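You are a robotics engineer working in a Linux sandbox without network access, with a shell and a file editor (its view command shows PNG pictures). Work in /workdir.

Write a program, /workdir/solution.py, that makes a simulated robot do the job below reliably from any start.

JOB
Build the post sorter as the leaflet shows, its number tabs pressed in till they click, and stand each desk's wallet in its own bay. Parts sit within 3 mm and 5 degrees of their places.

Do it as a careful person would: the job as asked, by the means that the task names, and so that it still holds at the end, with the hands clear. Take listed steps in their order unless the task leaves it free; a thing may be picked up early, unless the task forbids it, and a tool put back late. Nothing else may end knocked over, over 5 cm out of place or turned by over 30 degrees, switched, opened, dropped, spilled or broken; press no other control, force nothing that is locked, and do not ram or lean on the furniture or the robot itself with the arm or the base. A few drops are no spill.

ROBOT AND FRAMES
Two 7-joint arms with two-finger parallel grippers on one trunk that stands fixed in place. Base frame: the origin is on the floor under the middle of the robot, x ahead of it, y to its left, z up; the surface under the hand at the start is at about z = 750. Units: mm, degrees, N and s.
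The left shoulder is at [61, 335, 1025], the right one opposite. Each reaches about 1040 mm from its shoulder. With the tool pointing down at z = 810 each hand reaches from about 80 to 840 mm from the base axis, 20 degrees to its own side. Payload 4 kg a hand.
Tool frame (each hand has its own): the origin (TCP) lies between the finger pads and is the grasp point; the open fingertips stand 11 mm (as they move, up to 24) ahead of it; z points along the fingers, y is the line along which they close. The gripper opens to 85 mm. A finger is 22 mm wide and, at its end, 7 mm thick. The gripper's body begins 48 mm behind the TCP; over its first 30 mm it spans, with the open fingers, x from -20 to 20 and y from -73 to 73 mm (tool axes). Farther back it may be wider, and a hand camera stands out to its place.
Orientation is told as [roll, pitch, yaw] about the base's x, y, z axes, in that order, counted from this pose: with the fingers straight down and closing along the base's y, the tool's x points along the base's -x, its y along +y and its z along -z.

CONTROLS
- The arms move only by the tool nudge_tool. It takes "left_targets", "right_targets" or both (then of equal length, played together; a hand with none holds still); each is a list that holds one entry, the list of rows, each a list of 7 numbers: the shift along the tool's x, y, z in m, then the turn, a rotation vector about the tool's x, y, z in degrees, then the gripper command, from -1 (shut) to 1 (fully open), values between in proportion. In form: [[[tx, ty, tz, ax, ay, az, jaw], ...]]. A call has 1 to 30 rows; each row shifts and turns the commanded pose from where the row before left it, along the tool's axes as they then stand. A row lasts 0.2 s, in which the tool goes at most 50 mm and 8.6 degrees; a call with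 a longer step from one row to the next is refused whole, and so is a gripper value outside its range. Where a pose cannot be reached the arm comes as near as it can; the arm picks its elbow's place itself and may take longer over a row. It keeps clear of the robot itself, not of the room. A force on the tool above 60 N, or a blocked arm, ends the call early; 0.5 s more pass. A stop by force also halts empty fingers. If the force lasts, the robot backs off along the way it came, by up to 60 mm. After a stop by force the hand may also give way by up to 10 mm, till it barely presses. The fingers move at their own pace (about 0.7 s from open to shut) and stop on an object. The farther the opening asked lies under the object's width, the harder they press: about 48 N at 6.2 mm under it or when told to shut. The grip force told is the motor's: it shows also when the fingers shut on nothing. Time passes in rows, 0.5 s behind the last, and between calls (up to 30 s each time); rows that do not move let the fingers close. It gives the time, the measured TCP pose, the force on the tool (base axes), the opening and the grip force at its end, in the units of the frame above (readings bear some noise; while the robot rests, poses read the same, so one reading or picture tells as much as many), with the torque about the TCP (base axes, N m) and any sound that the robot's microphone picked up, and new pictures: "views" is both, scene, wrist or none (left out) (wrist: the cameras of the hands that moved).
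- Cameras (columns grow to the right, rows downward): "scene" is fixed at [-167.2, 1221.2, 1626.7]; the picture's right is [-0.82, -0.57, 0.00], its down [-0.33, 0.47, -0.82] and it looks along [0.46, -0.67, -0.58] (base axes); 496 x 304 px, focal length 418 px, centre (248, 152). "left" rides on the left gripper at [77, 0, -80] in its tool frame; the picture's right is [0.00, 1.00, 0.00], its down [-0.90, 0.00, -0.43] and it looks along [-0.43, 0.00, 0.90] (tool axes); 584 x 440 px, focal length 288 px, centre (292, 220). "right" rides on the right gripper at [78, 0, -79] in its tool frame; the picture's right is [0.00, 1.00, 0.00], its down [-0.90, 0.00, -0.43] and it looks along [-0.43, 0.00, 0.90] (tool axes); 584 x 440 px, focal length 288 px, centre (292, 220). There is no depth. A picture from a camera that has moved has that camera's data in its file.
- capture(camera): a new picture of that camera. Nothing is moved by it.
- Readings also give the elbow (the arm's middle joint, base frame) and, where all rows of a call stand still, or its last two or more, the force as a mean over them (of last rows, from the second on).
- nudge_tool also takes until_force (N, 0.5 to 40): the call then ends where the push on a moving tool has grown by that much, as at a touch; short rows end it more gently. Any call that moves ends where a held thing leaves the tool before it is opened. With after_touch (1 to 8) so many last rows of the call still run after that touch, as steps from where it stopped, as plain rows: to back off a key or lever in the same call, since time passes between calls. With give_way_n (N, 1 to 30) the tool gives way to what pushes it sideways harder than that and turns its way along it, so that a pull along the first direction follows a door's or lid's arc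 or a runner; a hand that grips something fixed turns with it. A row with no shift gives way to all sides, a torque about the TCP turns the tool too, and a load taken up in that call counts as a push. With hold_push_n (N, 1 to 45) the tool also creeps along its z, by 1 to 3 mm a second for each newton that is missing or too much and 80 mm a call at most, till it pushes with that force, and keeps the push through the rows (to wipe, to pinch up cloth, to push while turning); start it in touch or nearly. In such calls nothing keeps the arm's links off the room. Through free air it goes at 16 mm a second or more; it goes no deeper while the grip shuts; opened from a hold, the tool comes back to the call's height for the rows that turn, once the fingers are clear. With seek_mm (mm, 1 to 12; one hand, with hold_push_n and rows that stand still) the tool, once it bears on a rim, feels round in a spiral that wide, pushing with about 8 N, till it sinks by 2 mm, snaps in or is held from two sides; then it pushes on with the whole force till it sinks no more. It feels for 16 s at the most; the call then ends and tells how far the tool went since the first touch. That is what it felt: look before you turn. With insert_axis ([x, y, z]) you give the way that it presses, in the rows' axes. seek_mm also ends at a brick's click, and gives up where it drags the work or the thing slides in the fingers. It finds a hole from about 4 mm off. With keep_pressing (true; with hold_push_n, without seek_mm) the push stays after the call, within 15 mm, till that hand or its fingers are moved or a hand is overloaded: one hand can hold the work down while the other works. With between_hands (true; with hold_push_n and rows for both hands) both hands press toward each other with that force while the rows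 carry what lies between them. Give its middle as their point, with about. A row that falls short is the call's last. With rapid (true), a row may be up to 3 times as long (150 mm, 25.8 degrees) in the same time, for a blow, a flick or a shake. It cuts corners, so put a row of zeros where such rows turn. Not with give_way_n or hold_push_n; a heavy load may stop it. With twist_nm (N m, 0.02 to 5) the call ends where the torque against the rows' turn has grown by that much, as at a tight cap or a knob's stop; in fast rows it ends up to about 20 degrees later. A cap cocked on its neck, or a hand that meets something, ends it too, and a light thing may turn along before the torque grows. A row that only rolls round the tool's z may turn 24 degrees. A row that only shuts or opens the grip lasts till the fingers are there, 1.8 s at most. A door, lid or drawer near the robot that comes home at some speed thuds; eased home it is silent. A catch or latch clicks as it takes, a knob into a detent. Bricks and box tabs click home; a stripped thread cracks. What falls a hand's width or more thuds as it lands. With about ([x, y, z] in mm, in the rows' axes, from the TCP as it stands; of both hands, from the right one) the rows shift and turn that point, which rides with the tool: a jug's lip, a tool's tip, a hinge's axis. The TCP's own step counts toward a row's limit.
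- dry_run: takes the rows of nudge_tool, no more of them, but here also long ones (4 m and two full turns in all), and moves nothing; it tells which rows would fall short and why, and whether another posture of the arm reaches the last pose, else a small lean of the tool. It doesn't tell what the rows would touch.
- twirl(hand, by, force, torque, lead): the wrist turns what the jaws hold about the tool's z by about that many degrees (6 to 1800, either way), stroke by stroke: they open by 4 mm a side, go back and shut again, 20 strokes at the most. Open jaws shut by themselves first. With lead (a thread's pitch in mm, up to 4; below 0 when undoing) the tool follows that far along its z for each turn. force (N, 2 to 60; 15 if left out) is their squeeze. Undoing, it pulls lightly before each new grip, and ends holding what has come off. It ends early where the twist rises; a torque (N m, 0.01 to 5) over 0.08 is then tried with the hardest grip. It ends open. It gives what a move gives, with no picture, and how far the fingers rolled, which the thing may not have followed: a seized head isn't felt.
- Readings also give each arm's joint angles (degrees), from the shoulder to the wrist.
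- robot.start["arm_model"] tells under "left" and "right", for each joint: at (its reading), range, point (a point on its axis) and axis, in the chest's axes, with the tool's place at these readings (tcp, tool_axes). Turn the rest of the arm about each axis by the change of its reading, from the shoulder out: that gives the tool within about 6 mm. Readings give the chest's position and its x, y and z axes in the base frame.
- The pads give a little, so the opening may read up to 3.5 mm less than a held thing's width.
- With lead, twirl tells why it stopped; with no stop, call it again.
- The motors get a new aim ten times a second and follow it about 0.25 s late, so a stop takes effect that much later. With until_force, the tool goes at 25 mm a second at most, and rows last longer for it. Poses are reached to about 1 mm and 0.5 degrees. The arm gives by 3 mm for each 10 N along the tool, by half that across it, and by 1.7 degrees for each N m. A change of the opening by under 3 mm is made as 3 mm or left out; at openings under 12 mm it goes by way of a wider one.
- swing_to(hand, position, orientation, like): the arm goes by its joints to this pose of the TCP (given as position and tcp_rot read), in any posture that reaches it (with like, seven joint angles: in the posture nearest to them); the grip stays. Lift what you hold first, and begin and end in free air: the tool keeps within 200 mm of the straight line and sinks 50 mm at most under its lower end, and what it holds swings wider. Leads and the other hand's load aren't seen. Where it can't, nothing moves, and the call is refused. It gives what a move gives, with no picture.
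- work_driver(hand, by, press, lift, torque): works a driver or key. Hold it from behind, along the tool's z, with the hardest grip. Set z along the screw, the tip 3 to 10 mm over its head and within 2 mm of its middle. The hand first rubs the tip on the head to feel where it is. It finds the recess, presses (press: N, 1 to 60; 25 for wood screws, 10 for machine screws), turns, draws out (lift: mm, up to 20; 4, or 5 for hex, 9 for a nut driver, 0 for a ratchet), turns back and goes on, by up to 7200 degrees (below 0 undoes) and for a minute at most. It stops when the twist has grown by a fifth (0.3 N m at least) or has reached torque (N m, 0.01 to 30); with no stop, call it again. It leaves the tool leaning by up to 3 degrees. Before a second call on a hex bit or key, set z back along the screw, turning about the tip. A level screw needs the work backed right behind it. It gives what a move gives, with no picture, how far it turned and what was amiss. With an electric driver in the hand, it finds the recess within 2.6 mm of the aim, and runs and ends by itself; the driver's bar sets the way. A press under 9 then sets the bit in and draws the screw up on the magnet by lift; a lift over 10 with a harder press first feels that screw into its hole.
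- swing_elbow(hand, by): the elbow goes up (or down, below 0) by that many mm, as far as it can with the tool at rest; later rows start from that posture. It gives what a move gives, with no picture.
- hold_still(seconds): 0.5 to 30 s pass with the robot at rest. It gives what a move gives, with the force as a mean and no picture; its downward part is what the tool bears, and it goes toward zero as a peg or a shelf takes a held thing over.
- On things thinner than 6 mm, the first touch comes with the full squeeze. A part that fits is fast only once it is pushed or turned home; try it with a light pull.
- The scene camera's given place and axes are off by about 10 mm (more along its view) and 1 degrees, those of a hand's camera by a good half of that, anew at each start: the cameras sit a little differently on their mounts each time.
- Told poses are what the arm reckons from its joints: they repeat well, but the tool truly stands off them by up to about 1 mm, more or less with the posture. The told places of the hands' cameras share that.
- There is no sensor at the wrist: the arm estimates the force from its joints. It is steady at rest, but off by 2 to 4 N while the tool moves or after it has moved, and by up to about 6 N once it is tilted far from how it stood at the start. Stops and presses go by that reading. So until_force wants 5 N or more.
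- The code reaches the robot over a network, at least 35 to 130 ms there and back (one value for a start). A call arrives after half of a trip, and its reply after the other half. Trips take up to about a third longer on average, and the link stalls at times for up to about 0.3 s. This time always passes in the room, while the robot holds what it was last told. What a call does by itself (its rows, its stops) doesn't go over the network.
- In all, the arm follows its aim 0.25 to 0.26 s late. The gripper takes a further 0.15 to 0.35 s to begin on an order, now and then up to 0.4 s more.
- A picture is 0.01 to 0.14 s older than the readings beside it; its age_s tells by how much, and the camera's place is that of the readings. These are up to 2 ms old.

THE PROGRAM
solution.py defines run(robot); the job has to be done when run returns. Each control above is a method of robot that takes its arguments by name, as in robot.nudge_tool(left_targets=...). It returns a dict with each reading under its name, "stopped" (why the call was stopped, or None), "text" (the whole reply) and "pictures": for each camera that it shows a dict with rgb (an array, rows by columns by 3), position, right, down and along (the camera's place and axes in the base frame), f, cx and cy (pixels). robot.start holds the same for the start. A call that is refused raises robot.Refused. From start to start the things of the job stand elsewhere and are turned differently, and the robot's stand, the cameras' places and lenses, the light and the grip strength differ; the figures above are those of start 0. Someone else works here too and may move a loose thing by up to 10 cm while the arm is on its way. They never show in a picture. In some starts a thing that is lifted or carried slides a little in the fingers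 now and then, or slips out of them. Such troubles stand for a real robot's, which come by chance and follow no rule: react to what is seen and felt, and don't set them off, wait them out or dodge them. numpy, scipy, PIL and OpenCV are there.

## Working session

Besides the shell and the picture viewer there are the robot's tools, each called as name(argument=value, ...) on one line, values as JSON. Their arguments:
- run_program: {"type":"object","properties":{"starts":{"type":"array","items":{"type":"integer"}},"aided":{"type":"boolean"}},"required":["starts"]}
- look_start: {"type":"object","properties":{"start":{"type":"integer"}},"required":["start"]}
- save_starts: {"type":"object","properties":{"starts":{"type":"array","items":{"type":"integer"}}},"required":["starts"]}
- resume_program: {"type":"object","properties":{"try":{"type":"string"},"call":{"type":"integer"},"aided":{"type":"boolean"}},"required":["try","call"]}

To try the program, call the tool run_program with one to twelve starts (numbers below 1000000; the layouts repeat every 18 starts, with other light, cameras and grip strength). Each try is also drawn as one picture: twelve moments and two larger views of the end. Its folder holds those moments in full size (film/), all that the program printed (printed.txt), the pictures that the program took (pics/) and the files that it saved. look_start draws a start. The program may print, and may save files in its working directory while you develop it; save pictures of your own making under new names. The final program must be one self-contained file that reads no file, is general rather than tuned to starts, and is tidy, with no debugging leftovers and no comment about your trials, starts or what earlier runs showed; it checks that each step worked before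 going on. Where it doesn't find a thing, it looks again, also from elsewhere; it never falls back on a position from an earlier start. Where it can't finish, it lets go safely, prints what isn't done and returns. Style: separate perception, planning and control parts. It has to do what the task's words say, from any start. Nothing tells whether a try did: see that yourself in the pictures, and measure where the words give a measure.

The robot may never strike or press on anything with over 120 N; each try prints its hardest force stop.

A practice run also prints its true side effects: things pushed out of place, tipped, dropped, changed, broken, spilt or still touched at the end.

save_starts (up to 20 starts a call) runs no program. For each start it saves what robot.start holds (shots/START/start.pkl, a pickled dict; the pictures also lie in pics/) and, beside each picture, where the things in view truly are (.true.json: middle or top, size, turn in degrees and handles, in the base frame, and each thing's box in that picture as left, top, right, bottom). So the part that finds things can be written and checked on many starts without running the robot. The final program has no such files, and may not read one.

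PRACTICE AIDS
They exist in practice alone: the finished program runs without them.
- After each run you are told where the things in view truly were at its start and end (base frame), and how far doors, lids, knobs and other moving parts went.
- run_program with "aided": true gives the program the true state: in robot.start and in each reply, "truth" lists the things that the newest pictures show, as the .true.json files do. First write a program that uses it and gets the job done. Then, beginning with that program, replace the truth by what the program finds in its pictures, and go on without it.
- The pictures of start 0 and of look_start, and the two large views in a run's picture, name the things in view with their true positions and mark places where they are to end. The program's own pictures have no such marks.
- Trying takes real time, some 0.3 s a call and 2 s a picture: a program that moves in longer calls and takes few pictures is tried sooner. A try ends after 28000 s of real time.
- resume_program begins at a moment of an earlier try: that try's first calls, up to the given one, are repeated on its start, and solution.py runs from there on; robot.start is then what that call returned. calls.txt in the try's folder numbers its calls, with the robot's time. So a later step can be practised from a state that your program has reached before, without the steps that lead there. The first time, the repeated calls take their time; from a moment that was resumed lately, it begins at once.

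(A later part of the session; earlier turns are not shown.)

```bash
cd /workdir && cat src/00_head.py src/10_shapes.py
```

```text
"""Builds the post sorter as its leaflet shows and stands the wallets in their bays.

The left hand does the work with its own camera; the right hand is parked.
Parts of this file: geometry, the things' shapes, perception, planning, control, the job.
Units are mm, degrees and N. A pose is a 4 x 4 matrix.
"""
import contextlib
import copy
import functools
import itertools
from dataclasses import dataclass

import cv2
import numpy as np
from scipy import ndimage
from scipy.optimize import least_squares, linear_sum_assignment
from scipy.spatial.transform import Rotation


class Trouble(Exception):
    """A step did not work out."""


# ======================================================================================
# Geometry
# ======================================================================================

def shift(x=0.0, y=0.0, z=0.0):
    pose = np.eye(4)
    pose[:3, 3] = x, y, z
    return pose


def turn(x=0.0, y=0.0, z=0.0):
    """The turn by a rotation vector."""
    pose = np.eye(4)
    pose[:3, :3] = cv2.Rodrigues(np.radians([x, y, z]))[0]
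    return pose


def place(x, y, z, yaw):
    return shift(x, y, z) @ turn(z=yaw)


def nudge(step):
    """The pose for six numbers: a shift and a rotation vector."""
    return shift(*step[:3]) @ turn(*step[3:6])


def step_of(pose):
    """The six numbers of a pose: the inverse of nudge."""
    return np.r_[pose[:3, 3], Rotation.from_matrix(pose[:3, :3]).as_rotvec(degrees=True)]


def inverse(pose):
    back = np.eye(4)
    back[:3, :3] = pose[:3, :3].T
    back[:3, 3] = -pose[:3, :3].T @ pose[:3, 3]
    return back


def apply(pose, points):
    return np.asarray(points, float) @ pose[:3, :3].T + pose[:3, 3]


def wrap(angle, period=360.0):
    return (angle + period / 2) % period - period / 2


def yaw_of(pose):
    """The twist of a pose about the vertical."""
    return np.degrees(np.arctan2(pose[1, 0] - pose[0, 1], pose[0, 0] + pose[1, 1]))


def distance(a, b):
    return float(np.linalg.norm(a[:3, 3] - b[:3, 3]))


def angle_between(a, b):
    return float(np.linalg.norm(step_of(inverse(a) @ b)[3:]))


def at_height(pose, z):
    return shift(z=z - pose[2, 3]) @ pose


DOWN = np.diag([-1.0, 1.0, -1.0, 1.0])  # the tool with its fingers straight down
CORNERS = np.array(list(itertools.product((-1, 1), repeat=3)))


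@dataclass
class Box:
    pose: np.ndarray
    half: np.ndarray

    @staticmethod
    def spanning(x, y, z):
        low, high = np.sort([x, y, z], axis=1).T.astype(float)
        return Box(shift(*(low + high) / 2), (high - low) / 2)

    def moved(self, pose):
        return Box(pose @ self.pose, self.half)

    def grown(self, by):
        return Box(self.pose, self.half + by)

    def gap_to(self, points):
        """Signed distance of points from the box."""
        out = np.abs(apply(inverse(self.pose), points)) - self.half
        return np.linalg.norm(np.maximum(out, 0), axis=-1) + np.minimum(out.max(-1), 0)

    def hides(self, eye, points):
        """Which points lie behind the box as seen from eye."""
        back = inverse(self.pose)
        start = apply(back, eye)
        ray = apply(back, points) - start
        ray[np.abs(ray) < 1e-9] = 1e-9
        a, b = (-self.half - start) / ray, (self.half - start) / ray
        enter, leave = np.minimum(a, b).max(-1), np.maximum(a, b).min(-1)
        return (enter < leave) & (enter < 1) & (leave > 0)


def moved(boxes, pose):
    return [box.moved(pose) for box in boxes]
# ======================================================================================
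# The things' shapes, and their places on the base as the leaflet shows them
# ======================================================================================

TABLE = 750.0
DESKS = ("red", "orange", "yellow", "green", "blue", "purple")  # 007 to 012, left to right
PITCH = 42.0  # from bay to bay
DECK = 19.5  # the base's upper face above the table


class Shape:
    """A solid made of boxes, and samples of the edges that show in a picture.

    An outline is (corners, sign): with sign 1 the picture is darker to the left of the way
    along the corners, as seen from above; with 0 that is not known.
    """

    def __init__(self, boxes, outlines, spacing=4.0):
        self.boxes, self.outlines = boxes, outlines
        points, tangents, signs = [], [], []
        for corners, sign in outlines:
            for a, b in itertools.pairwise(np.array(corners, float)):
                length = np.linalg.norm(b - a)
                end = min(1.5 / length, 0.35)
                for share in np.linspace(end, 1 - end, max(3, round(length / spacing))):
                    points.append(a + share * (b - a))
                    tangents.append((b - a) / length)
                    signs.append(sign)
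        self.points, self.tangents, self.signs = map(np.array, (points, tangents, signs))
        ways = np.abs(self.tangents.reshape(-1, 3)).argmax(1)
        self.weights = np.bincount(ways)[ways] ** -0.7  # the few edges across a long thing count more

    @staticmethod
    def joined(parts):
        """One shape from pairs of a shape and its pose."""
        boxes = [box for shape, pose in parts for box in moved(shape.boxes, pose)]
        return Shape(boxes, [(apply(pose, corners), sign)
                             for shape, pose in parts for corners, sign in shape.outlines])


def rectangle(x, y, z, sign=0):
    corners = [(x[0], y[0]), (x[1], y[0]), (x[1], y[1]), (x[0], y[1]), (x[0], y[0])]
    return [(*corner, z) for corner in corners], sign


def around(middle, size):
    return middle - size / 2, middle + size / 2


def box_outlines(x, y, z):
    posts = [([(a, b, z[0]), (a, b, z[1])], 0) for a in x for b in y]
    return [rectangle(x, y, z[0]), rectangle(x, y, z[1]), *posts]


def block(x, y, z, spacing=4.0):
    return Shape([Box.spanning(x, y, z)], box_outlines(x, y, z), spacing)


def base_shape():
    """Origin on the table under its middle, x to the right, y to the back."""
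    x, y, lip, stops = around(0, 280), around(0, 246), around(-80, 5.3), around(93.6, 4.3)
    boxes = [Box.spanning(x, y, (0, DECK)), Box.spanning(x, lip, (0, 31.6))]
    outlines = [rectangle(x, y, DECK), rectangle(x, lip, 31.6)]
    for k in range(-3, 4):
        outlines.append(rectangle(around(k * PITCH, 6.4 if abs(k) == 3 else 4.3), (-51, 69), DECK, 1))
    for k in np.arange(6) - 2.5:
        outlines.append(rectangle(around(k * PITCH, 24.4), around(-108, 10.5), DECK, 1))
        outlines.append(rectangle(around(k * PITCH, 27), stops, 31.6))
        boxes.append(Box.spanning(around(k * PITCH, 27), stops, (0, 31.6)))
    return Shape(boxes, outlines)


def plate_shape(thickness):
    """Origin on the top edge, halfway along the plate; y to the high end."""
    x = around(0, thickness)
    runs = [((-96.5, -45.6), (-41, 0), (76.5, 0)), ((77, -8), (90, -8)), ((90.4, 0), (96.3, 0))]
    outlines = [([(side, y, z) for y, z in run], 0) for side in x for run in runs]
    outlines += [([(x[0], y, z), (x[1], y, z)], 0) for y, z in (*runs[0], *runs[2])]
    slope = Box.spanning(x, (-71.8, 0), (-36, 0)).moved(shift(0, -41, 0) @ turn(x=39.4))
    boxes = [Box.spanning(x, (-41, 76.3), (-94, 0)), Box.spanning(x, (76.3, 96.5), (-94, -8)),
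             Box.spanning(x, (-96.5, -41), (-94, -45.6)), Box.spanning(x, (90.4, 96.5), (-8, 0)),
             Box.spanning(x, (-71.5, 47.5), (-109, -94)), slope]
    return Shape(boxes, outlines)


def rail_shape():
    """Origin in the middle of the top face, which is brighter than the shadows beside it."""
    x, y, z = around(0, 276), around(0, 12), (-26, 0)
    sides = [([(138 * way, -6 * way, 0), (-138 * way, -6 * way, 0)], 1) for way in (-1, 1)]
    ends = [([(end, -6, 0), (end, 6, 0), (end, 6, -26), (end, -6, -26), (end, -6, 0)], 0) for end in x]
    return Shape([Box.spanning(x, y, z)], sides + ends)


def stand_shape():
    """The wooden stand for the tabs; origin on the table under its middle."""
    x, y = around(0, 200), around(0, 84)
    holes = [rectangle(around(a, 25.6), around(b, 11.6), STAND_TOP, 1) for a, b in STAND_HOLES]
    return Shape([Box.spanning(x, y, (0, STAND_TOP))], [rectangle(x, y, STAND_TOP), *holes])


def desk_shape():
    """The desk's front right corner: x to the back along the gap to the next desk."""
    edges = [([(0, -150, 0), (0, -4, 0), (140, -4, 0)], 1), ([(140, 4, 0), (0, 4, 0), (0, 200, 0)], 1)]
    return Shape([Box.spanning((148, 800), (-6, 6), (0, 200))], edges)  # the box is the partition


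def tab_shape():
    """Origin in the middle of the head, x along its width, y through its faces, z up."""
    parts = (around(0, 34), around(0, 14), around(0, 21)), (around(0, 23.6), around(0, 9.6), (-20.5, -10.5))
    head, tongue = (box_outlines(*part) for part in parts)
    return Shape([Box.spanning(*part) for part in parts], head + tongue[:1] + tongue[2:], spacing=2.0)


STAND_TOP = 13.0
STAND_HOLES = [(x, y) for x in (-66, 0, 66) for y in (-24, 24)]
BASE, STAND, DESK, TAB = base_shape(), stand_shape(), desk_shape(), tab_shape()
DIVIDER, END_WALL = plate_shape(4), plate_shape(6)
RAIL = rail_shape()
WALLET = block(around(0, 14), around(0, 161.5), (-114, 0))  # origin in the middle of the top face
PLATE_RACK = block(around(0, 230), around(-6, 180), (0, 17.7))
WALLET_RACK = block(around(0, 236), around(0, 184), (0, 30))
PLATE_SEATS = [shift(33 * k, 0, 113) for k in range(-3, 4)]  # in their rack
WALLET_SEATS = [shift(38 * k, 0, 118) for k in np.arange(6) - 2.5]

END_WALLS = {f"{side} end wall": shift(PITCH * k, 21, 114.7) for side, k in (("left", -3), ("right", 3))}
DIVIDERS = {f"divider {k + 3}": shift(PITCH * k, 21, 114.7) for k in range(-2, 3)}
RAIL_PLACE = shift(0, 104.4, 124.7)
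SOCKETS = {desk: shift(PITCH * (k - 2.5), -108, DECK + 10.5) for k, desk in enumerate(DESKS)}
BAYS = {desk: shift(PITCH * (k - 2.5), 7, DECK + 114) for k, desk in enumerate(DESKS)}


def fingertip(width):
    """How far the fingertips stand ahead of the tool's origin at an opening."""
    return float(np.interp(width, (0, 20, 45, 65, 85), (24.3, 24, 22, 18, 11)))


def fingers(width):
    """The fingers and their links as boxes in the tool's frame, for an opening."""
    half, tip = width / 2, fingertip(width)
    knuckle = np.interp(width, (0, 45, 85), (63, 69, 75))
    boxes = []
    for side in (-1, 1):
        for x, y, z in ((11, (half, half + 6.5), (tip - 7, tip)),
                        (11, (half, half + 13), (tip - 38, tip - 7)),
                        (13.5, (half, min(half + 34, knuckle)), (tip - 58, tip - 38)),
                        (13.5, (half, min(half + 50, knuckle)), (tip - 72, tip - 58)),
                        (13.5, (half, knuckle), (-90, tip - 72)),
                        (20, (half / 2, half + 24), (-90, tip - 50))):
            boxes.append(Box.spanning((-x, x), (side * y[0], side * y[1]), z))
    return boxes


PALM = [Box.spanning((-38, 38), (-45, 45), (-140, -85)),
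        Box.spanning((-57, 98), (-20, 20), (-120, -85)),  # with the camera
        Box.spanning((-46, 80), (-46, 46), (-170, -140)),
        Box.spanning((-46, 46), (-46, 46), (-350, -170))]  # the wrist


@dataclass(eq=False)
class Thing:
    name: str
    shape: Shape
    pose: np.ndarray
    carrier: "Thing" = None  # what it stands in

    @property
    def boxes(self):
        return moved(self.shape.boxes, self.pose)


class World:
    """Where the things are believed to be."""

    def __init__(self):
        self.things = {}

    def __getitem__(self, name):
        return self.things[name]

    def add(self, name, shape, pose, carrier=None):
        thing = self.things.setdefault(name, Thing(name, shape, pose))
        thing.pose, thing.carrier = pose, carrier
        return thing

    def boxes(self, *but):
        return [box for thing in self.things.values() if thing not in but for box in thing.boxes]

    def riders(self, carrier):
        return [thing for thing in self.things.values() if thing.carrier is carrier]

    def move(self, carrier, pose):
        for thing in self.riders(carrier):
            thing.pose = pose @ inverse(carrier.pose) @ thing.pose
        carrier.pose = pose
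```

```bash
cd /workdir && cat src/20_perception.py src/22_tabs.py
```

```text
# ======================================================================================
# Perception: pictures, and shapes matched to their edges
# ======================================================================================

FLAT = (0, 1, 5)  # the ways in which a thing on the table can move: along x and y, about z


def sample(image, pixels):
    pixels = pixels.astype(np.float32)
    return cv2.remap(image, pixels[..., 0], pixels[..., 1], cv2.INTER_LINEAR,
                     borderMode=cv2.BORDER_REPLICATE)


class View:
    """A picture from the hand's camera."""

    def __init__(self, picture, tool, width, mount, grey):
        self.rgb = cv2.GaussianBlur(picture["rgb"].astype(np.float32), (0, 0), 0.6)
        self.focal = picture["f"]
        self.centre = np.array([picture["cx"], picture["cy"]]) - 0.5
        self.told = shift(*picture["position"])
        axes = np.stack([picture["right"], picture["down"], picture["along"]], 1)
        self.told[:3, :3] = Rotation.from_matrix(axes).as_matrix()
        self.mount, self.grey = mount, grey
        self.tool = tool
        self.fingers = [box.grown(1.5) for box in moved(fingers(width), tool)]
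        slopes = np.linalg.norm(np.diff(self.rgb[:230], axis=1), axis=2) / np.sqrt(3)
        self.faint = max(1.2, 2.0 * float(np.percentile(slopes, 40)))  # weaker edges are grain

    def between_fingers(self):
        """The same view for what is held, which the fingers do not hide."""
        view = copy.copy(self)
        view.fingers = []
        return view

    @property
    def camera(self):
        return self.told @ self.mount

    @property
    def eye(self):
        return self.camera[:3, 3]

    def project(self, points, camera=None):
        local = apply(inverse(self.camera if camera is None else camera), points)
        return local[..., :2] / np.maximum(local[..., 2:], 1) * self.focal + self.centre

    def on_level(self, pixels, z):
        """Where the pixels' rays meet the height z."""
        flat = (np.asarray(pixels, float) - self.centre) / self.focal
        rays = np.concatenate([flat, np.ones_like(flat[..., :1])], -1) @ self.camera[:3, :3].T
        return self.eye + rays * (z - self.eye[2]) / np.minimum(rays[..., 2:], -0.05)

    def in_frame(self, pixels, border=4):
        size = np.array(self.rgb.shape[1::-1])
        return ((pixels > border) & (pixels < size - 1 - border)).all(-1)

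    def shows(self, points, boxes=()):
        """Which points are in the picture and behind neither the fingers nor the boxes."""
        seen, eye = self.in_frame(self.project(points)), self.eye
        for box in [*self.fingers, *boxes]:
            seen[seen] = ~box.hides(eye, points[seen])
        return seen

    def colour_at(self, points):
        return np.median(sample(self.rgb, self.project(points)[None])[0], axis=0)


def drawn_edges(view, points, tangents):
    """Where edge samples lie in a view, and the ways along and across them."""
    pixels = view.project(points)
    along = view.project(points + 0.1 * tangents) - pixels
    along /= np.linalg.norm(along, axis=1, keepdims=True) + 1e-9
    return pixels, along, np.stack([-along[:, 1], along[:, 0]], 1)


def find_edges(view, points, tangents, signs, reach):
    """Searches across each edge sample: the pixels found, the ways across, and which were found."""
    pixels, along, across = drawn_edges(view, points, tangents)
    steps = np.arange(-reach - 7, reach + 7.01, 0.5)
    grid = pixels[:, None] + across[:, None] * steps[:, None]
    profile = sum(sample(view.rgb, grid + k * along[:, None]) for k in (-1.5, 0, 1.5)) / 3
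    slope = profile[:, 2:] - profile[:, :-2]
    slope = (slope - np.median(slope, axis=1, keepdims=True))[:, 12:-12]  # less that of soft shadows
    steps = steps[14:-14]
    strength = np.where(signs[:, None] == 0, np.linalg.norm(slope, axis=2) / np.sqrt(3),
                        slope.mean(2) * signs[:, None])
    before, middle, after = strength[:, :-2], strength[:, 1:-1], strength[:, 2:]
    peaks = (middle >= before) & (middle > after) & (middle > view.faint)
    nearness = np.exp(-(steps / reach) ** 2)
    best = np.argmax(peaks * nearness * np.sqrt(np.abs(middle)), axis=1)
    rows = np.arange(len(points))
    before, middle, after = before[rows, best], middle[rows, best], after[rows, best]
    offset = steps[best] + 0.25 * (before - after) / np.minimum(before - 2 * middle + after, -1e-6)
    return pixels + across * offset[:, None], across, peaks[rows, best]


def visible(view, shape, pose, blockers):
    """The numbers of the shape's edge samples that ought to show in the view."""
    own = [box.grown(-0.3) for box in moved(shape.boxes, pose)]
    return np.flatnonzero(view.shows(apply(pose, shape.points), [*own, *blockers]))


def edge_matches(view, shape, pose, chosen, reach):
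    """Of the chosen edge samples those that are found in the view: numbers, pixels, ways across."""
    if not len(chosen):
        return chosen, np.zeros((0, 2)), np.zeros((0, 2))
    points, tangents = apply(pose, shape.points[chosen]), shape.tangents[chosen] @ pose[:3, :3].T
    pixels, across, found = find_edges(view, points, tangents, shape.signs[chosen], reach)
    return chosen[found], pixels[found], across[found]


def misses(view, shape, match, pose, camera=None):
    numbers, pixels, across = match
    return ((view.project(apply(pose, shape.points[numbers]), camera) - pixels) * across).sum(1)


def support(views, shape, pose, blockers=(), least=0.15):
    """The share of the shape's visible edges that the pictures bear out.

    It drops where less than the share least of all its edges can be seen.
    """
    good = total = 0
    for view in views:
        chosen = visible(view, shape, pose, blockers)
        match = edge_matches(view, shape, pose, chosen, 2)
        good += shape.weights[match[0]] @ (np.abs(misses(view, shape, match, pose)) < 1)
        total += shape.weights[chosen].sum()
    return good / max(total, least * shape.weights.sum())


def contrast(view, shape, pose, chosen):
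    """How strongly the picture changes across the chosen edge samples."""
    pixels, _, across = drawn_edges(view, apply(pose, shape.points[chosen]), shape.tangents[chosen] @ pose[:3, :3].T)
    one, other = sample(view.rgb, np.stack([pixels - 0.8 * across, pixels + 0.8 * across]))
    return np.average(np.sqrt(np.linalg.norm(one - other, axis=1)), weights=shape.weights[chosen])


def variations(pose, free, axes=None):
    """A function from values to poses near pose.

    free tells which of the three shifts and three turns, along the axes given, the values are.
    """
    pivot = np.eye(4) if axes is None else axes.copy()
    pivot[:3, 3] = pose[:3, 3]
    rest = inverse(pivot) @ pose

    def posed(values):
        step = np.zeros(6)
        step[list(free)] = values
        return pivot @ nudge(step) @ rest

    return posed


def fit(views, shape, pose, blockers=(), free=FLAT, axes=None, reaches=(5, 3, 2)):
    """The pose near the given one at which the shape's edges lie on those in the pictures."""
    chosen = [visible(view, shape, pose, blockers) for view in views]
    for reach in reaches:
        posed = variations(pose, free, axes)
        matches = [edge_matches(view, shape, pose, numbers, reach) for view, numbers in zip(views, chosen)]

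        def errors(values):
            trial = posed(values)
            return np.concatenate([0.1 * values, *(misses(view, shape, match, trial)
                                                   for view, match in zip(views, matches))])

        pose = posed(least_squares(errors, np.zeros(len(free)), loss="cauchy",
                                   f_scale=max(0.4, reach / 4), max_nfev=8, ftol=1e-3).x)
    return pose


def calibrate(views, base):
    """Finds how the camera sits on the hand from several views of the base, and moves both to fit.

    Returns the views that bore the result out.
    """
    mount = views[0].mount
    found = [(view, *locate([view], BASE, base.pose, 30, 4, free=(0, 1, 2, 5))) for view in views]
    base.pose = at_height(base.pose, TABLE)
    for _ in range(4):
        used = [(view, edge_matches(view, BASE, pose, visible(view, BASE, pose, ()), 2))
                for view, pose, share in found if share > 0.8]
        posed = variations(base.pose, FLAT)

        def errors(values):
            pose, trial = posed(values[6:]), mount @ nudge(values[:6])
            usual = step_of(trial) / (2, 2, 2, 0.2, 0.2, 0.2)
            return np.concatenate([usual, *(misses(view, BASE, match, pose, view.told @ trial)
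                                            for view, match in used)])

        values = least_squares(errors, np.zeros(9), loss="soft_l1", f_scale=0.5, x_scale="jac").x
        base.pose = posed(values[6:])
        mount[:] = mount @ nudge(values[:6])
        poses = [fit([view], BASE, base.pose) for view in views]
        found = [(view, pose, support([view], BASE, pose)) for view, pose in zip(views, poses)]
    return [view for view, pose, share in found if share > 0.8 and distance(pose, base.pose) < 2]


def locate(views, shape, guess, reach, turning, blockers=(), free=FLAT):
    """The best pose of a level shape within reach and turning of a guess, and its support."""
    yaws = yaw_of(guess) + np.arange(-turning, turning + 0.1, 2.0)
    poses = [fit(views, shape, pose, blockers, free)
             for pose in search(views[0], shape, guess[2, 3], guess[:2, 3], reach, yaws)]
    return max(((pose, support(views, shape, pose, blockers)) for pose in poses), key=lambda pair: pair[1])


def search(view, shape, z, middle, reach, yaws, count=3, cell=2.5):
    """The likeliest level poses of a shape with its origin at height z, within reach of middle."""
    usable = np.abs(shape.tangents[:, 2]) < 0.7
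    for box in shape.boxes:
        usable &= box.gap_to(shape.points + (0, 0, 1)) > 0.3
    crosswise = np.abs(shape.tangents[:, 0]) > 0.7
    groups = np.flatnonzero(usable & crosswise), np.flatnonzero(usable & ~crosswise)
    chosen = np.concatenate([group[np.linspace(0, len(group) - 1, min(80, 3 * len(group))).astype(int)]
                             for group in groups])
    points, signs = shape.points[chosen], shape.signs[chosen]
    heights = np.round((points[:, 2] - points[:, 2].max()) / 8) * 8 + points[:, 2].max()
    facing = np.degrees(np.arctan2(-shape.tangents[chosen, 0], shape.tangents[chosen, 1]))
    rim = int(np.linalg.norm(points[:, :2], axis=1).max() / cell) + 2
    inner = int(reach / cell)
    axis = np.arange(-inner - rim, inner + rim + 1) * cell
    x, y = np.meshgrid(middle[0] + axis, middle[1] + axis, indexing="ij")
    maps = {height: edge_maps(view, np.stack([x, y, np.full_like(x, z + height)], -1))
            for height in set(heights)}
    size = 2 * inner + 1
    best, best_yaw = np.zeros((size, size), np.uint16), np.zeros((size, size))
    for yaw in yaws:
        corners = np.round(apply(turn(z=yaw), points)[:, :2] / cell).astype(int) + rim
        ways = np.round((facing + yaw) / 22.5).astype(int) % 16
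        total = np.zeros((size, size), np.uint16)
        for (i, j), way, height, sign in zip(corners, ways, heights, signs):
            total += maps[height][way if sign else 16 + way % 8][i:i + size, j:j + size]
        best_yaw[total > best] = yaw
        best = np.maximum(best, total)
    poses = []
    for _ in range(count):
        i, j = np.unravel_index(best.argmax(), best.shape)
        poses.append(place(x[i + rim, 0], y[0, j + rim], z, best_yaw[i, j]))
        best[max(i - 3, 0):i + 4, max(j - 3, 0):j + 4] = 0
    return poses


def edge_maps(view, grid):
    """For a level grid of points: how clearly the picture brightens along each of 16 ways,
    and then how clearly it changes at all along each of 8."""
    pixels = view.project(grid)
    image = sample(view.rgb, pixels)
    dx, dy = (cv2.Sobel(image, cv2.CV_32F, *order) / 8 for order in ((0, 1), (1, 0)))
    dx, dy = (slope - cv2.medianBlur(slope, 5) for slope in (dx, dy))  # less that of soft shadows
    x, y, xx, xy, yy = (one @ np.full(3, 1 / 3, np.float32) for one in (dx, dy, dx * dx, dx * dy, dy * dy))
    size = np.sqrt(xx + yy) + 1e-6
    clear = np.clip(size / view.faint - 0.5, 0, 1.5) / 1.5 * view.in_frame(pixels)
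    ways = np.float32([(np.cos(angle), np.sin(angle)) for angle in np.arange(16) * np.pi / 8])
    shares = [np.maximum(c * x + s * y, 0) / size for c, s in ways]
    shares += [np.sqrt(np.abs(c * c * xx + 2 * c * s * xy + s * s * yy)) / size for c, s in ways[:8]]
    maps = [cv2.GaussianBlur(np.float32(255 * clear * share ** 6), (0, 0), 0.7) for share in shares]
    return [one.astype(np.uint16) for one in maps]


def discover(views, shape, z, turning, blockers=(), allowed=lambda pose: True, free=FLAT):
    """Searches all that the views show for a level shape: its likely poses, the likeliest first.

    turning is half of the range of yaws in which the shape looks different.
    """
    found = []
    for view in views:
        middle = view.on_level(view.centre * (1, 0.65), z)[:2]
        reach = 0.65 * (view.eye[2] - z)
        for pose in search(view, shape, z, middle, reach, np.arange(-turning, turning, 2.0), count=4):
            pose = fit([view], shape, pose, blockers, free)
            if allowed(pose):
                found.append((support([view], shape, pose, blockers, least=0.45), pose))
    poses = []
    for _, pose in sorted(found, key=lambda pair: -pair[0]):
        if all(distance(pose, other) > 25 for other in poses):
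            poses.append(pose)
    return poses
# ======================================================================================
# Perception: colours, and tabs matched to their outlines
# ======================================================================================

PAINTS = {"red": (4, 0.66), "orange": (23, 0.75), "yellow": (44, 0.74), "green": (127, 0.41),
          "blue": (217, 0.6), "purple": (274, 0.45), "navy": (237, 0.42), "wood": (32, 0.45),
          "grey": (0, 0.0)}  # hue and saturation, where the base counts as grey

# The ways in which a tab can rest: its turn, the height of its origin, the range of distinct yaws.
RESTS = {"lying": (turn(x=90), 7.0, 360), "upright": (np.eye(4), 20.5, 180),
         "on its side": (turn(y=90), 17.0, 360), "on its head": (turn(x=180), 10.5, 180)}


def paint_distances(rgb, grey, sheen=0.0):
    """How far the colours in an array lie from each of the paints, which sheen may pale by that share."""
    hsv = cv2.cvtColor(np.float32((rgb + 1) / grey).reshape(1, -1, 3), cv2.COLOR_RGB2HSV)
    tints = (hsv[..., 1] * np.exp(1j * np.radians(hsv[..., 0]))).reshape(rgb.shape[:-1])
    distances = {}
    for name, (hue, saturation) in PAINTS.items():
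        turned = tints * np.exp(-1j * np.radians(hue))
        palest = saturation * (1 - sheen * (0.3 if name in ("orange", "yellow", "wood") else 1))
        distances[name] = np.abs(turned - np.clip(turned.real, palest, saturation))
    return distances


def top_paint(view, pose):
    """How far the colour of a plate's or wallet's top edge lies from each of the paints."""
    return paint_distances(view.colour_at(apply(pose, [(0, y, 0) for y in range(-30, 71, 10)])), view.grey)


def paint_map(view, name):
    """How surely each pixel shows that paint, from 0 to 1; print on it counts as paint."""
    distances = paint_distances(view.rgb, view.grey, sheen=0.3)
    lead = np.min([d for other, d in distances.items() if other not in (name, "navy")], axis=0) - distances[name]
    sure = np.clip(0.5 + lead / 0.25, 0, 1) * np.clip(view.rgb.max(2) / (0.1 * view.grey.mean()) - 1, 0, 1)
    solid = ndimage.binary_fill_holes(ndimage.binary_closing(sure > 0.35, iterations=2))
    return np.maximum(sure, ndimage.binary_erosion(solid))


def covered(view, pixels, boxes):
    """At which pixels one of the boxes shows."""
    ends, hit = view.on_level(pixels, TABLE - 50), np.zeros(len(pixels), bool)
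    for box in boxes:
        hit[~hit] = box.hides(view.eye, ends[~hit])
    return hit


def coloured_patches(view, paint, blockers):
    """The middle pixels of the patches of paint that are about as large as a tab."""
    rows, columns = np.nonzero(paint > 0.5)
    free = ~covered(view, np.c_[columns, rows], [*view.fingers, *(box.grown(3) for box in blockers)])
    mask = np.zeros(paint.shape, np.uint8)
    mask[rows[free], columns[free]] = 1
    _, _, stats, middles = cv2.connectedComponentsWithStats(ndimage.binary_opening(mask).astype(np.uint8))
    depths = (view.on_level(middles, TABLE + 15) - view.eye) @ view.camera[:3, 2]
    areas = stats[:, cv2.CC_STAT_AREA] * (depths / view.focal) ** 2
    return middles[1:][(areas[1:] > 150) & (areas[1:] < 2200)]


class Patch:
    """The part of a paint map round a point, to which a tab's outline can be matched."""

    def __init__(self, view, paint, point, world, sunk=False):
        self.view = view
        self.others = [box for thing in world.things.values() if thing.shape is not TAB for box in thing.boxes]
        self.boxes = TAB.boxes[:1] if sunk else TAB.boxes  # in a hole only the head shows
        radius = 34 * view.focal / np.linalg.norm(point - view.eye)
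        steps = np.arange(-int(radius), radius, 1 + radius // 45)
        offsets = np.stack(np.meshgrid(steps, steps), -1).reshape(-1, 2)
        pixels = np.round(view.project(point)) + offsets[np.hypot(*offsets.T) < radius]
        pixels = pixels[view.in_frame(pixels, 0)]
        self.pixels = pixels[~covered(view, pixels, [*view.fingers, *hiders(world)])]
        self.paint = paint[self.pixels[:, 1].astype(int), self.pixels[:, 0].astype(int)]

    def outline(self, pose):
        """How much of each pixel a tab with that pose would cover."""
        outside = []
        for box in self.boxes:
            corners = self.view.project(apply(pose @ box.pose, box.half * CORNERS))
            hull = corners[cv2.convexHull(corners.astype(np.float32), returnPoints=False)[:, 0]]
            sides = np.roll(hull, -1, axis=0) - hull
            normals = sides[:, ::-1] * (1, -1) / (np.linalg.norm(sides, axis=1, keepdims=True) + 1e-9)
            outside.append((self.pixels @ normals.T - (hull * normals).sum(1)).max(1))
        return 0.5 - 0.5 * np.tanh(np.min(outside, axis=0) + 0.2)

    def overlap(self, pose):
        outline = self.outline(pose)
        return np.minimum(outline, self.paint).sum() / max(np.maximum(outline, self.paint).sum(), 50)

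    def match(self, pose, free=FLAT):
        """The tab's pose near the given one that fits paint and edges best, and how well, from 0 to 1."""
        posed = variations(pose, free)

        def errors(values):
            return np.r_[self.outline(posed(values)) - self.paint, 0.02 * values]

        pose = posed(least_squares(errors, np.zeros(len(free)), max_nfev=20, ftol=1e-4).x)
        pose = fit([self.view], TAB, pose, self.others, free, reaches=(3, 2))
        return pose, (self.overlap(pose) + support([self.view], TAB, pose, self.others)) / 2

    def matches_on(self, floor):
        """Matches for a tab that rests in any way at the height floor."""
        middle = np.average(self.pixels, axis=0, weights=self.paint + 1e-9)
        for rest, (turned, height, span) in RESTS.items():
            guesses = []
            for yaw in range(0, span, 15):
                pose = place(*self.view.on_level(middle, floor + height), yaw) @ turned
                drawn = np.average(self.pixels, axis=0, weights=self.outline(pose) + 1e-9)
                pose[:3, 3] = self.view.on_level(2 * middle - drawn, floor + height)
                guesses.append(pose)
            for guess in sorted(guesses, key=self.overlap)[-3 if rest == "lying" else -1:]:
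                pose, score = self.match(guess)
                yield pose, score - (0 if rest in ("lying", "upright") else 0.05)


def floor_under(point, world):
    """The height of what a tab would rest on there."""
    tops = [TABLE + top for name, top in (("stand", STAND_TOP), ("base", DECK))
            if world[name].boxes[0].gap_to([*point[:2], TABLE + 5]) < 0]
    return max([TABLE, *tops])


def hiders(world):
    """The boxes of the things that may hide a tab or bear its colours."""
    return [box for thing in world.things.values() if thing.shape not in (TAB, STAND, BASE)
            for box in thing.boxes]


def spot_tab(view, desk, world):
    """The best match for a desk's tab anywhere in a view: its pose, and how good it is."""
    paint, matches = paint_map(view, desk), [(None, 0.0)]
    holes = [world["stand"].pose @ shift(x, y, STAND_TOP + 10.5) for x, y in STAND_HOLES]
    holes.append(world["base"].pose @ SOCKETS[desk])
    for pixel in coloured_patches(view, paint, hiders(world))[:3]:
        point = view.on_level(pixel, TABLE + 15)
        for floor in {floor_under(point + 15 * corner, world) for corner in CORNERS}:
            matches += [(pose, score - 0.2 * (floor != floor_under(pose[:3, 3], world)))
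                        for pose, score in Patch(view, paint, point, world).matches_on(floor)]
        for hole in holes:
            if np.linalg.norm(view.on_level(pixel, hole[2, 3])[:2] - hole[:2, 3]) < 10:
                pose, score = Patch(view, paint, point, world, sunk=True).match(hole)
                matches.append((pose, score + (0.03 if distance(pose, hole) < 2.5 else -0.2)))
    return max(matches, key=lambda match: match[1])
```

```bash
cd /workdir && cat src/30_kinematics.py src/32_planning.py
```

```text
# ======================================================================================
# Planning: the arm's joints and the tool's paths
# ======================================================================================

REACH = 720.0  # from the shoulder to the wrist, with the elbow still a little bent
PARKED = np.array([-44, 18, 0, 75, 0, 87, 0])  # joint angles: high up, at the arm's own side


def line(start, goal, laps=0, mm=40.0, degrees=8.0):
    """Poses along the straight way, the yaw going round by so many extra laps."""
    yaws = [yaw_of(pose @ DOWN) for pose in (start, goal)]
    leans = [step_of(turn(z=-yaw) @ pose @ DOWN)[3:] for yaw, pose in zip(yaws, (start, goal))]
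    swing = wrap(yaws[1] - yaws[0]) + 360 * laps
    turning = abs(swing) + np.linalg.norm(leans[1] - leans[0])
    count = int(np.ceil(max(distance(start, goal) / mm, turning / degrees, 1e-6)))
    shares = np.arange(1, count + 1) / count
    if count > 3:  # start and end gently
        speeds = np.r_[0.35, 0.7, np.ones(count - 2), 0.7, 0.35]
        shares = np.cumsum(speeds) / speeds.sum()
    return [place(*(start[:3, 3] + s * (goal[:3, 3] - start[:3, 3])), yaws[0] + s * swing)
            @ turn(*(leans[0] + s * (leans[1] - leans[0]))) @ DOWN for s in shares]


class Kinematics:
    """Foretells how the joints will move along a path of the tool."""

    def __init__(self, start, side):
        model = start["arm_model"][side]
        chest = shift(*start["chest position"])
        self.rest = np.array(model["at"], float)
        self.limits = np.array(model["range"], float)
        self.limits[:4] = (-125, 125), (-40, 110), (-120, 120), (15, self.limits[3, 1])  # elbow up and bent
        self.limits[5, 0] = 5  # the wrist bent too
        self.points = apply(chest, model["point"])
        self.axes = np.array(model["axis"], float)
        self.tool = chest @ shift(*model["tcp"])
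        self.tool[:3, :3] = Rotation.from_matrix(np.array(model["tool_axes"]).T).as_matrix()
        self.shoulder = self.points[1]
        self.wrist = apply(inverse(self.tool), self.points[5])

    def within_reach(self, pose):
        return 245 < np.linalg.norm(apply(pose, self.wrist) - self.shoulder) < REACH

    def leaned(self, pose):
        """The pose, leaned toward the shoulder as far as the arm's length asks."""
        for _ in range(4):
            tip, wrist = pose[:3, 3], apply(pose, self.wrist)
            span = np.linalg.norm(wrist - self.shoulder)
            if span < REACH + 0.1:
                break
            axis = np.cross(wrist - tip, self.shoulder - wrist) / span
            pose = shift(*tip) @ turn(*np.degrees((span - REACH) * axis / (axis @ axis))) @ shift(*-tip) @ pose
        return pose

    def path(self, start, goal, laps=0, mm=40.0, degrees=8.0):
        """The straight way to goal, on which the tool leans where it would be out of reach."""
        poses = [start]
        for pose in map(self.leaned, line(start, goal, laps, mm, degrees)):
            is_steep = np.trace(poses[-1][:3, :3].T @ pose[:3, :3]) < 1 + 2 * np.cos(np.radians(8.4))
            poses += line(poses[-1], pose) if is_steep else [pose]
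        return poses[1:]

    def forward(self, joints):
        """The tool's pose and its Jacobian (m and rad per rad)."""
        pose, points, axes = np.eye(4), [], []
        for point, axis, angle in zip(self.points, self.axes, joints - self.rest):
            points.append(apply(pose, point))
            axes.append(pose[:3, :3] @ axis)
            hinge = turn(*(axis * angle))
            hinge[:3, 3] = point - hinge[:3, :3] @ point
            pose = pose @ hinge
        pose = pose @ self.tool
        levers = (pose[:3, 3] - np.array(points)) / 1000
        return pose, np.c_[np.cross(axes, levers), axes].T

    def spare(self, joints):
        """How far each joint is from its limits, in degrees; the last needs only half the room."""
        return np.minimum(joints - self.limits[:, 0], self.limits[:, 1] - joints) * (1, 1, 1, 1, 1, 1, 2)

    def follow(self, joints, path):
        """The joints at the path's end, and the least room to a limit that they approach on the way."""
        joints, room, at_first = np.array(joints, float), np.inf, self.spare(joints)
        for goal in path:
            for _ in range(8):
                pose, jacobian = self.forward(joints)
                spin = cv2.Rodrigues(goal[:3, :3] @ pose[:3, :3].T)[0].ravel()
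                miss = np.r_[(goal[:3, 3] - pose[:3, 3]) / 1000, spin]
                if np.abs(miss).max() < 0.002:
                    break
                damped = jacobian @ jacobian.T + 1e-4 * np.eye(6)
                joints += np.degrees(jacobian.T @ np.linalg.solve(damped, miss))
            else:
                return joints, -np.inf
            spare = self.spare(joints)
            room = np.min(spare, initial=room, where=spare < at_first - 1)
        return joints, room

    def parked(self):
        return Posture(self, PARKED, self.forward(PARKED)[0])

    def best_laps(self, joints, start, goal):
        """The way round to goal that leaves the joints the most room: laps, end joints, room."""
        best = None
        for laps in (0, -1, 1):
            path = self.path(start, goal, laps)
            if laps and len(path) > 56:
                continue
            end, room = self.follow(joints, path[1::2] + path[-1:])
            worth = min(room, 15) - 2 * abs(laps)
            if best is None or worth > best[0]:
                best = worth, laps, end, room
            if worth >= 13:
                break
        return best[1:]


@dataclass
class Posture:
    kinematics: Kinematics
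    joints: np.ndarray
    tool: np.ndarray
# ======================================================================================
# Planning: clearance, routes and grips
# ======================================================================================

FURNITURE = [Box.spanning((0, 1300), (-1000, 1400), (TABLE - 100, TABLE)),
             Box.spanning((-300, 40), (-500, 500), (TABLE, 1500)),  # the robot's mast and shoulders
             Box.spanning((-30, 130), (265, 405), (TABLE, 1100)),
             Box.spanning((-30, 130), (-405, -265), (TABLE, 1100))]
CROSSING_HEIGHTS = (830, 870, 930, 990, 1050)


@functools.cache
def hand(width):
    """The hand's boxes, the bulky ones with some room to spare."""
    return fingers(width) + [box.grown(4) for box in PALM]


class Obstacles:
    def __init__(self, boxes):
        self.poses = np.array([box.pose for box in boxes + FURNITURE])
        self.halves = np.array([box.half for box in boxes + FURNITURE])

    def clearance(self, boxes, path):
        """The least gap, up to 30 mm, that the boxes leave when carried along the path."""
        poses = (np.array(path)[:, None] @ np.array([box.pose for box in boxes])).reshape(-1, 4, 4)
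        halves = np.tile([box.half for box in boxes], (len(path), 1))
        middles = np.einsum("nmi,mij->nmj", poses[:, None, :3, 3] - self.poses[:, :3, 3], self.poses[:, :3, :3])
        apart = np.linalg.norm(np.maximum(np.abs(middles) - self.halves, 0), axis=2)
        i, j = np.nonzero(apart < np.linalg.norm(halves, axis=1)[:, None] + 30)
        if not len(i):
            return 30.0
        # Separating axes, in each obstacle's frame: both boxes' own and their cross products.
        own = np.einsum("nij,nik->njk", poses[i, :3, :3], self.poses[j, :3, :3])
        fixed = np.broadcast_to(np.eye(3), own.shape)
        axes = np.concatenate([fixed, own, np.cross(fixed[:, :, None], own[:, None]).reshape(-1, 9, 3)], 1)
        lengths = np.linalg.norm(axes, axis=2)
        gaps = (np.abs(np.einsum("nak,nk->na", axes, middles[i, j]))
                - np.einsum("nak,nk->na", np.abs(axes), self.halves[j])
                - np.einsum("naj,nj->na", np.abs(np.einsum("nak,njk->naj", axes, own)), halves[i]))
        gaps = np.where(lengths > 0.05, gaps / np.maximum(lengths, 0.05), -np.inf)
        return min(float(gaps.max(1).min()), 30.0)


def shaft(pose, height=140):
    """Poses straight above one, as the hand passes them on its way down."""
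    return [shift(z=z) @ pose for z in range(0, height, 10)]


@dataclass
class Route:
    legs: list  # paths: up, across, down
    end: Posture
    room: float  # the joints' least room to their limits


def plan_route(start, goal, solid, obstacles, lowest=0):
    """The lowest way up, across and down on which solid passes over the obstacles."""
    kinematics, tool = start.kinematics, start.tool
    for height in (h for h in CROSSING_HEIGHTS if h >= lowest):
        first, second = (kinematics.leaned(at_height(pose, max(height, pose[2, 3]))) for pose in (tool, goal))
        if obstacles.clearance(solid, [first, second]) < 14:
            continue
        up, down = (kinematics.path(a, b) if distance(a, b) > 0.5 else []
                    for a, b in ((tool, first), (second, goal)))
        raised, room_up = kinematics.follow(start.joints, up[1::2] + up[-1:])
        laps, over, room = kinematics.best_laps(raised, first, second)
        if obstacles.clearance(solid, kinematics.path(first, second, laps, mm=14, degrees=6)) >= 14:
            end, room_down = kinematics.follow(over, down[1::2] + down[-1:])
            return Route([up, kinematics.path(first, second, laps), down], Posture(kinematics, end, goal),
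                         min(room_up, room, room_down))
    return Route([], start, -np.inf)


@dataclass
class Grip:
    tool: np.ndarray  # in the thing's frame
    width: float  # of the thing between the fingers
    opening: float  # of the fingers as they come and leave
    cost: float = 0.0
    squeeze: float = 8.0  # how much less than its width the fingers are told


@dataclass
class Carry:
    """A way to take a thing and to set it down."""
    grip: Grip
    goal: np.ndarray  # the thing, set down
    cost: float


def strain(gap, room=np.inf):
    """The cost of a tight gap and of joints near their limits."""
    return np.inf if gap <= 0 or room < 2 else 8 * max(2.5 - gap, 0) + max(14 - room, 0)


def best_carry(start, thing, grips, goals, obstacles, will_do=lambda goal: True):
    """The cheapest way to take a thing by one of the grips to one of the goals; or None."""
    def gap_at(pose, grip):
        if not start.kinematics.within_reach(pose):
            return 0
        gap = obstacles.clearance(hand(grip.opening), [pose])
        return gap if gap <= 0 else min(obstacles.clearance(hand(grip.opening), shaft(pose)),
                                        obstacles.clearance(hand(grip.width), [pose]))

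    best = Carry(None, None, np.inf)
    goals = sorted(goals, key=lambda goal: angle_between(thing.pose, goal))
    for grip in sorted(grips, key=lambda grip: grip.cost):
        def is_better(gap, room=np.inf):
            return grip.cost + strain(gap, room) < best.cost - 1

        taking = thing.pose @ grip.tool
        ends = [goal for goal in goals if is_level_grip(goal @ grip.tool)]
        if not (ends and is_better(np.inf) and is_better(gap := gap_at(taking, grip))):
            continue
        there = plan_route(start, taking, hand(grip.opening), obstacles)
        solid = hand(grip.width) + moved(thing.shape.boxes, inverse(grip.tool))
        for goal in ends:
            if is_better(gap, there.room) and is_better(gap_there := gap_at(goal @ grip.tool, grip)):
                room = min(there.room, plan_route(there.end, goal @ grip.tool, solid, obstacles).room)
                if is_better(min(gap, gap_there), room) and will_do(goal):
                    best = Carry(grip, goal, grip.cost + strain(min(gap, gap_there), room))
    return best if best.grip else None


def is_level_grip(tool):
    """Whether the fingers come from above and close along a level line."""
    return tool[2, 2] < -0.55 and abs(tool[2, 1]) < 0.1


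def grip_pose(tip, closing, tilt, width):
    """The tool with its fingertips' middle at tip, closing along a level direction, tilted about it."""
    yaw = np.degrees(np.arctan2(closing[1], closing[0])) - 90
    return place(*tip, yaw) @ DOWN @ turn(y=tilt) @ shift(z=-fingertip(width))


def plate_grips(plate):
    width = 2 * plate.shape.boxes[0].half[0]
    return [Grip(grip_pose((0, y, -34 + abs(tilt) / 4), (way, 0), tilt, width), width, width + 16,
                 cost + abs(y) / 4 + abs(tilt) / 2)
            for way, cost in ((1, 0), (-1, 8))  # the camera sees more of the plate from over its high end
            for y in (0, -25, 25) for tilt in (0, -12, 12, -24, 24)]


def rail_grips():
    return [Grip(grip_pose((x, 0, -18), (0, way), 0, 12), 12, 28, abs(x) / 10)
            for x in (-21, 21, -63, 63) for way in (-1, 1)]


def wallet_grips():
    return [Grip(grip_pose((0, y, 9 * abs(np.sin(np.radians(tilt))) - depth), (way, 0), tilt, 14), 14, 26,
                 abs(tilt) / 4 + abs(y) / 6 + cost, squeeze=4)
            for way in (-1, 1) for tilt in (0, -15, 15, -28, 28, -40, 40) for y in (0, -35, 35)
            for depth, cost in ((23, 0), (16.5, 4))]


def face_grips():
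    """Grips from straight above on an upright tab's faces, as the narrow gaps between the sockets ask."""
    return [Grip(grip_pose((0, 0, -depth), (0, way), 0, 14), 14, 14 + spare, (3 - depth) + (12 - spare))
            for way in (-1, 1) for depth in (3, 0, -3) for spare in (12, 8)]


def is_upright(tab_pose):
    return tab_pose[2, 2] > 0.95


def tab_corners(pose):
    return np.concatenate([apply(pose @ box.pose, box.half * CORNERS) for box in TAB.boxes])


def tab_grips(pose):
    """Grips on a resting tab from all round: on its sides, or at a cost on its corners."""
    corners = tab_corners(pose)
    floor, top = corners[:, 2].min(), corners[:, 2].max()
    side = pose[:2, np.abs(pose[2, :2]).argmin()]
    grips = []
    for skew in range(0, 360, 15):
        frame = turn(z=np.degrees(np.arctan2(side[1], side[0])) + skew)
        along, across = apply(inverse(frame), corners)[:, :2].T
        ends = along < along.min() + 0.5, along > along.max() - 0.5
        width, middles = np.ptp(along), [across[end].mean() for end in ends]
        if abs(middles[0] - middles[1]) > 14:
            continue
        middle = apply(frame, ((along.min() + along.max()) / 2, np.mean(middles), 0))[:2]
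        for tilt, raised in itertools.product((0, -12, 12, -24, 24, -35, 35, -45, 45, -55, 55), (0, 4)):
            heading = grip_pose((0, 0, 0), frame[:2, 0], tilt, width)[:2, 2]
            z = max(floor + 3 + 11 * abs(np.sin(np.radians(tilt))), top - 16.5) + raised
            tool = inverse(pose) @ grip_pose((*(middle + 9 * heading), z), frame[:2, 0], tilt, width)
            cost = 2 * raised + (0 if skew % 180 == 0 else 4 if skew % 90 == 0 else 12)
            grips += [Grip(tool, width, width + spare, cost + 12 - spare) for spare in (12, 7)]
    return grips


def touches(tab):
    """Poses in which the shut fingertips bear on top of a tab, each with a cost."""
    middle = np.r_[tab.pose[:2, 3], tab_corners(tab.pose)[:, 2].max()]
    tips = np.array([(x, y, fingertip(0)) for x in (-11, 11) for y in (-6.5, 6.5)])
    for yaw, roll, tilt in itertools.product(range(0, 360, 15), (0, -9, 9, -18, 18), (0, -4, 4, -10, 10)):
        turned = turn(z=yaw) @ DOWN @ turn(roll, tilt)
        corners = apply(turned, tips)
        lowest = corners[corners[:, 2] < corners[:, 2].min() + 0.3].mean(0)
        for aside in (0, -6, 6):
            yield shift(*middle - lowest) @ turned @ shift(aside), (abs(roll) + abs(tilt) + abs(aside)) / 3


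def plan_drag(start, tab, world):
    """A way to slide a cornered tab under the fingertips to where it can be gripped.

    Returns the tool's pose on the tab and the shift, or None.
    """
    obstacles, desk = Obstacles(world.boxes(tab)), world["desk"].pose
    grips = [grip for grip in tab_grips(tab.pose) if grip.cost == 0 and (tab.pose @ grip.tool)[2, 2] < -0.95]

    def strides(heading, count):
        return [shift(*apply(turn(z=heading), (12 * k, 0, 0))) for k in range(count + 1)]

    @functools.cache
    def strides_to_room(heading):
        """How many strides that way bring the tab into the open; 0 where something is in its way."""
        least = min(obstacles.clearance(TAB.boxes, [shift(z=5) @ tab.pose]), 3) - 0.2
        for count, stride in enumerate(strides(heading, 22)):
            pose = stride @ tab.pose
            if (obstacles.clearance(TAB.boxes, [shift(z=5) @ pose]) < least
                    or apply(inverse(desk), pose[:3, 3])[0] < 40):
                break
            if count > 1 and any(start.kinematics.within_reach(pose @ grip.tool) and
                                 obstacles.clearance(hand(grip.opening + 10), [pose @ grip.tool]) > 4
                                 for grip in grips):
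                return count
        return 0

    options = []
    for tool, cost in touches(tab):
        if start.kinematics.within_reach(tool) and obstacles.clearance(hand(0), [tool]) > 0:
            for heading in filter(strides_to_room, range(0, 360, 10)):
                way = strides(heading, strides_to_room(heading))
                gap = obstacles.clearance(hand(0), [stride @ tool for stride in way[::2] + way[-1:]])
                if gap > 0 and start.kinematics.within_reach(way[-1] @ tool):
                    options.append((cost + 3 * max(6 - gap, 0) + len(way) / 4, tool, way[-1]))
    for _, tool, way in sorted(options, key=lambda option: option[0])[:60]:
        if obstacles.clearance(hand(0), shaft(tool) + shaft(way @ tool)) > 0:
            there = plan_route(start, tool, hand(0), obstacles)
            if min(there.room, start.kinematics.follow(there.end.joints, line(tool, way @ tool))[1]) > 5:
                return tool, way
    return None


def both_ways(goal):
    return [goal, goal @ turn(z=180)]


def places_on_stand(world, tab, rest):
    """Free places on the stand's top for a tab that rests as named."""
    turned, height, _ = RESTS[rest]
    others = Obstacles(world.boxes(tab, world["stand"]))
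    poses = [world["stand"].pose @ place(x, 0, STAND_TOP + height, yaw) @ turned
             for x in (-33, 33) for yaw in range(0, 360, 30)]
    return [pose for pose in poses if others.clearance(TAB.boxes, [pose]) > 5]


def viewing_pose(eye, target, yaw):
    """The tool's pose with its camera at eye, so that target shows clear of the fingers."""
    lean = np.eye(4)
    lean[:3, :3] = Rotation.align_vectors([np.subtract(target, eye)], [(0, 0, -1)])[0].as_matrix()
    return shift(*eye) @ lean @ turn(z=yaw) @ DOWN @ turn(y=12) @ shift(-77, 0, 80)


def eyes_above(shoulder, target, heights):
    """Places for the camera over a point, the most direct first."""
    inward = (shoulder - target) * (1, 1, 0)
    inward /= np.linalg.norm(inward)
    return [target + height * (back * inward + (0, 0, 1))
            for height in heights for back in (0, 0.2, -0.2, 0.45, 0.8)]


def plan_view(start, solid, target, eyes, yaw, blockers, obstacles):
    """A route to a pose from which the camera sees target, from the first of the eyes that will do."""
    rim = target + 20 * CORNERS * (1, 1, 0)
    for hidden, eye in itertools.product((0, 0.6, 1), eyes):
        if np.any([box.hides(eye, rim) for box in blockers + FURNITURE], axis=0).mean() > hidden:
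            continue
        for step in (0, 45, -45, 90, -90, 135, -135, 180):
            pose = viewing_pose(eye, target, yaw + step)
            if start.kinematics.within_reach(pose) and obstacles.clearance(solid, shaft(pose)) > 12:
                route = plan_route(start, pose, solid, obstacles)
                if route.room > 8:
                    return route
    return None
```

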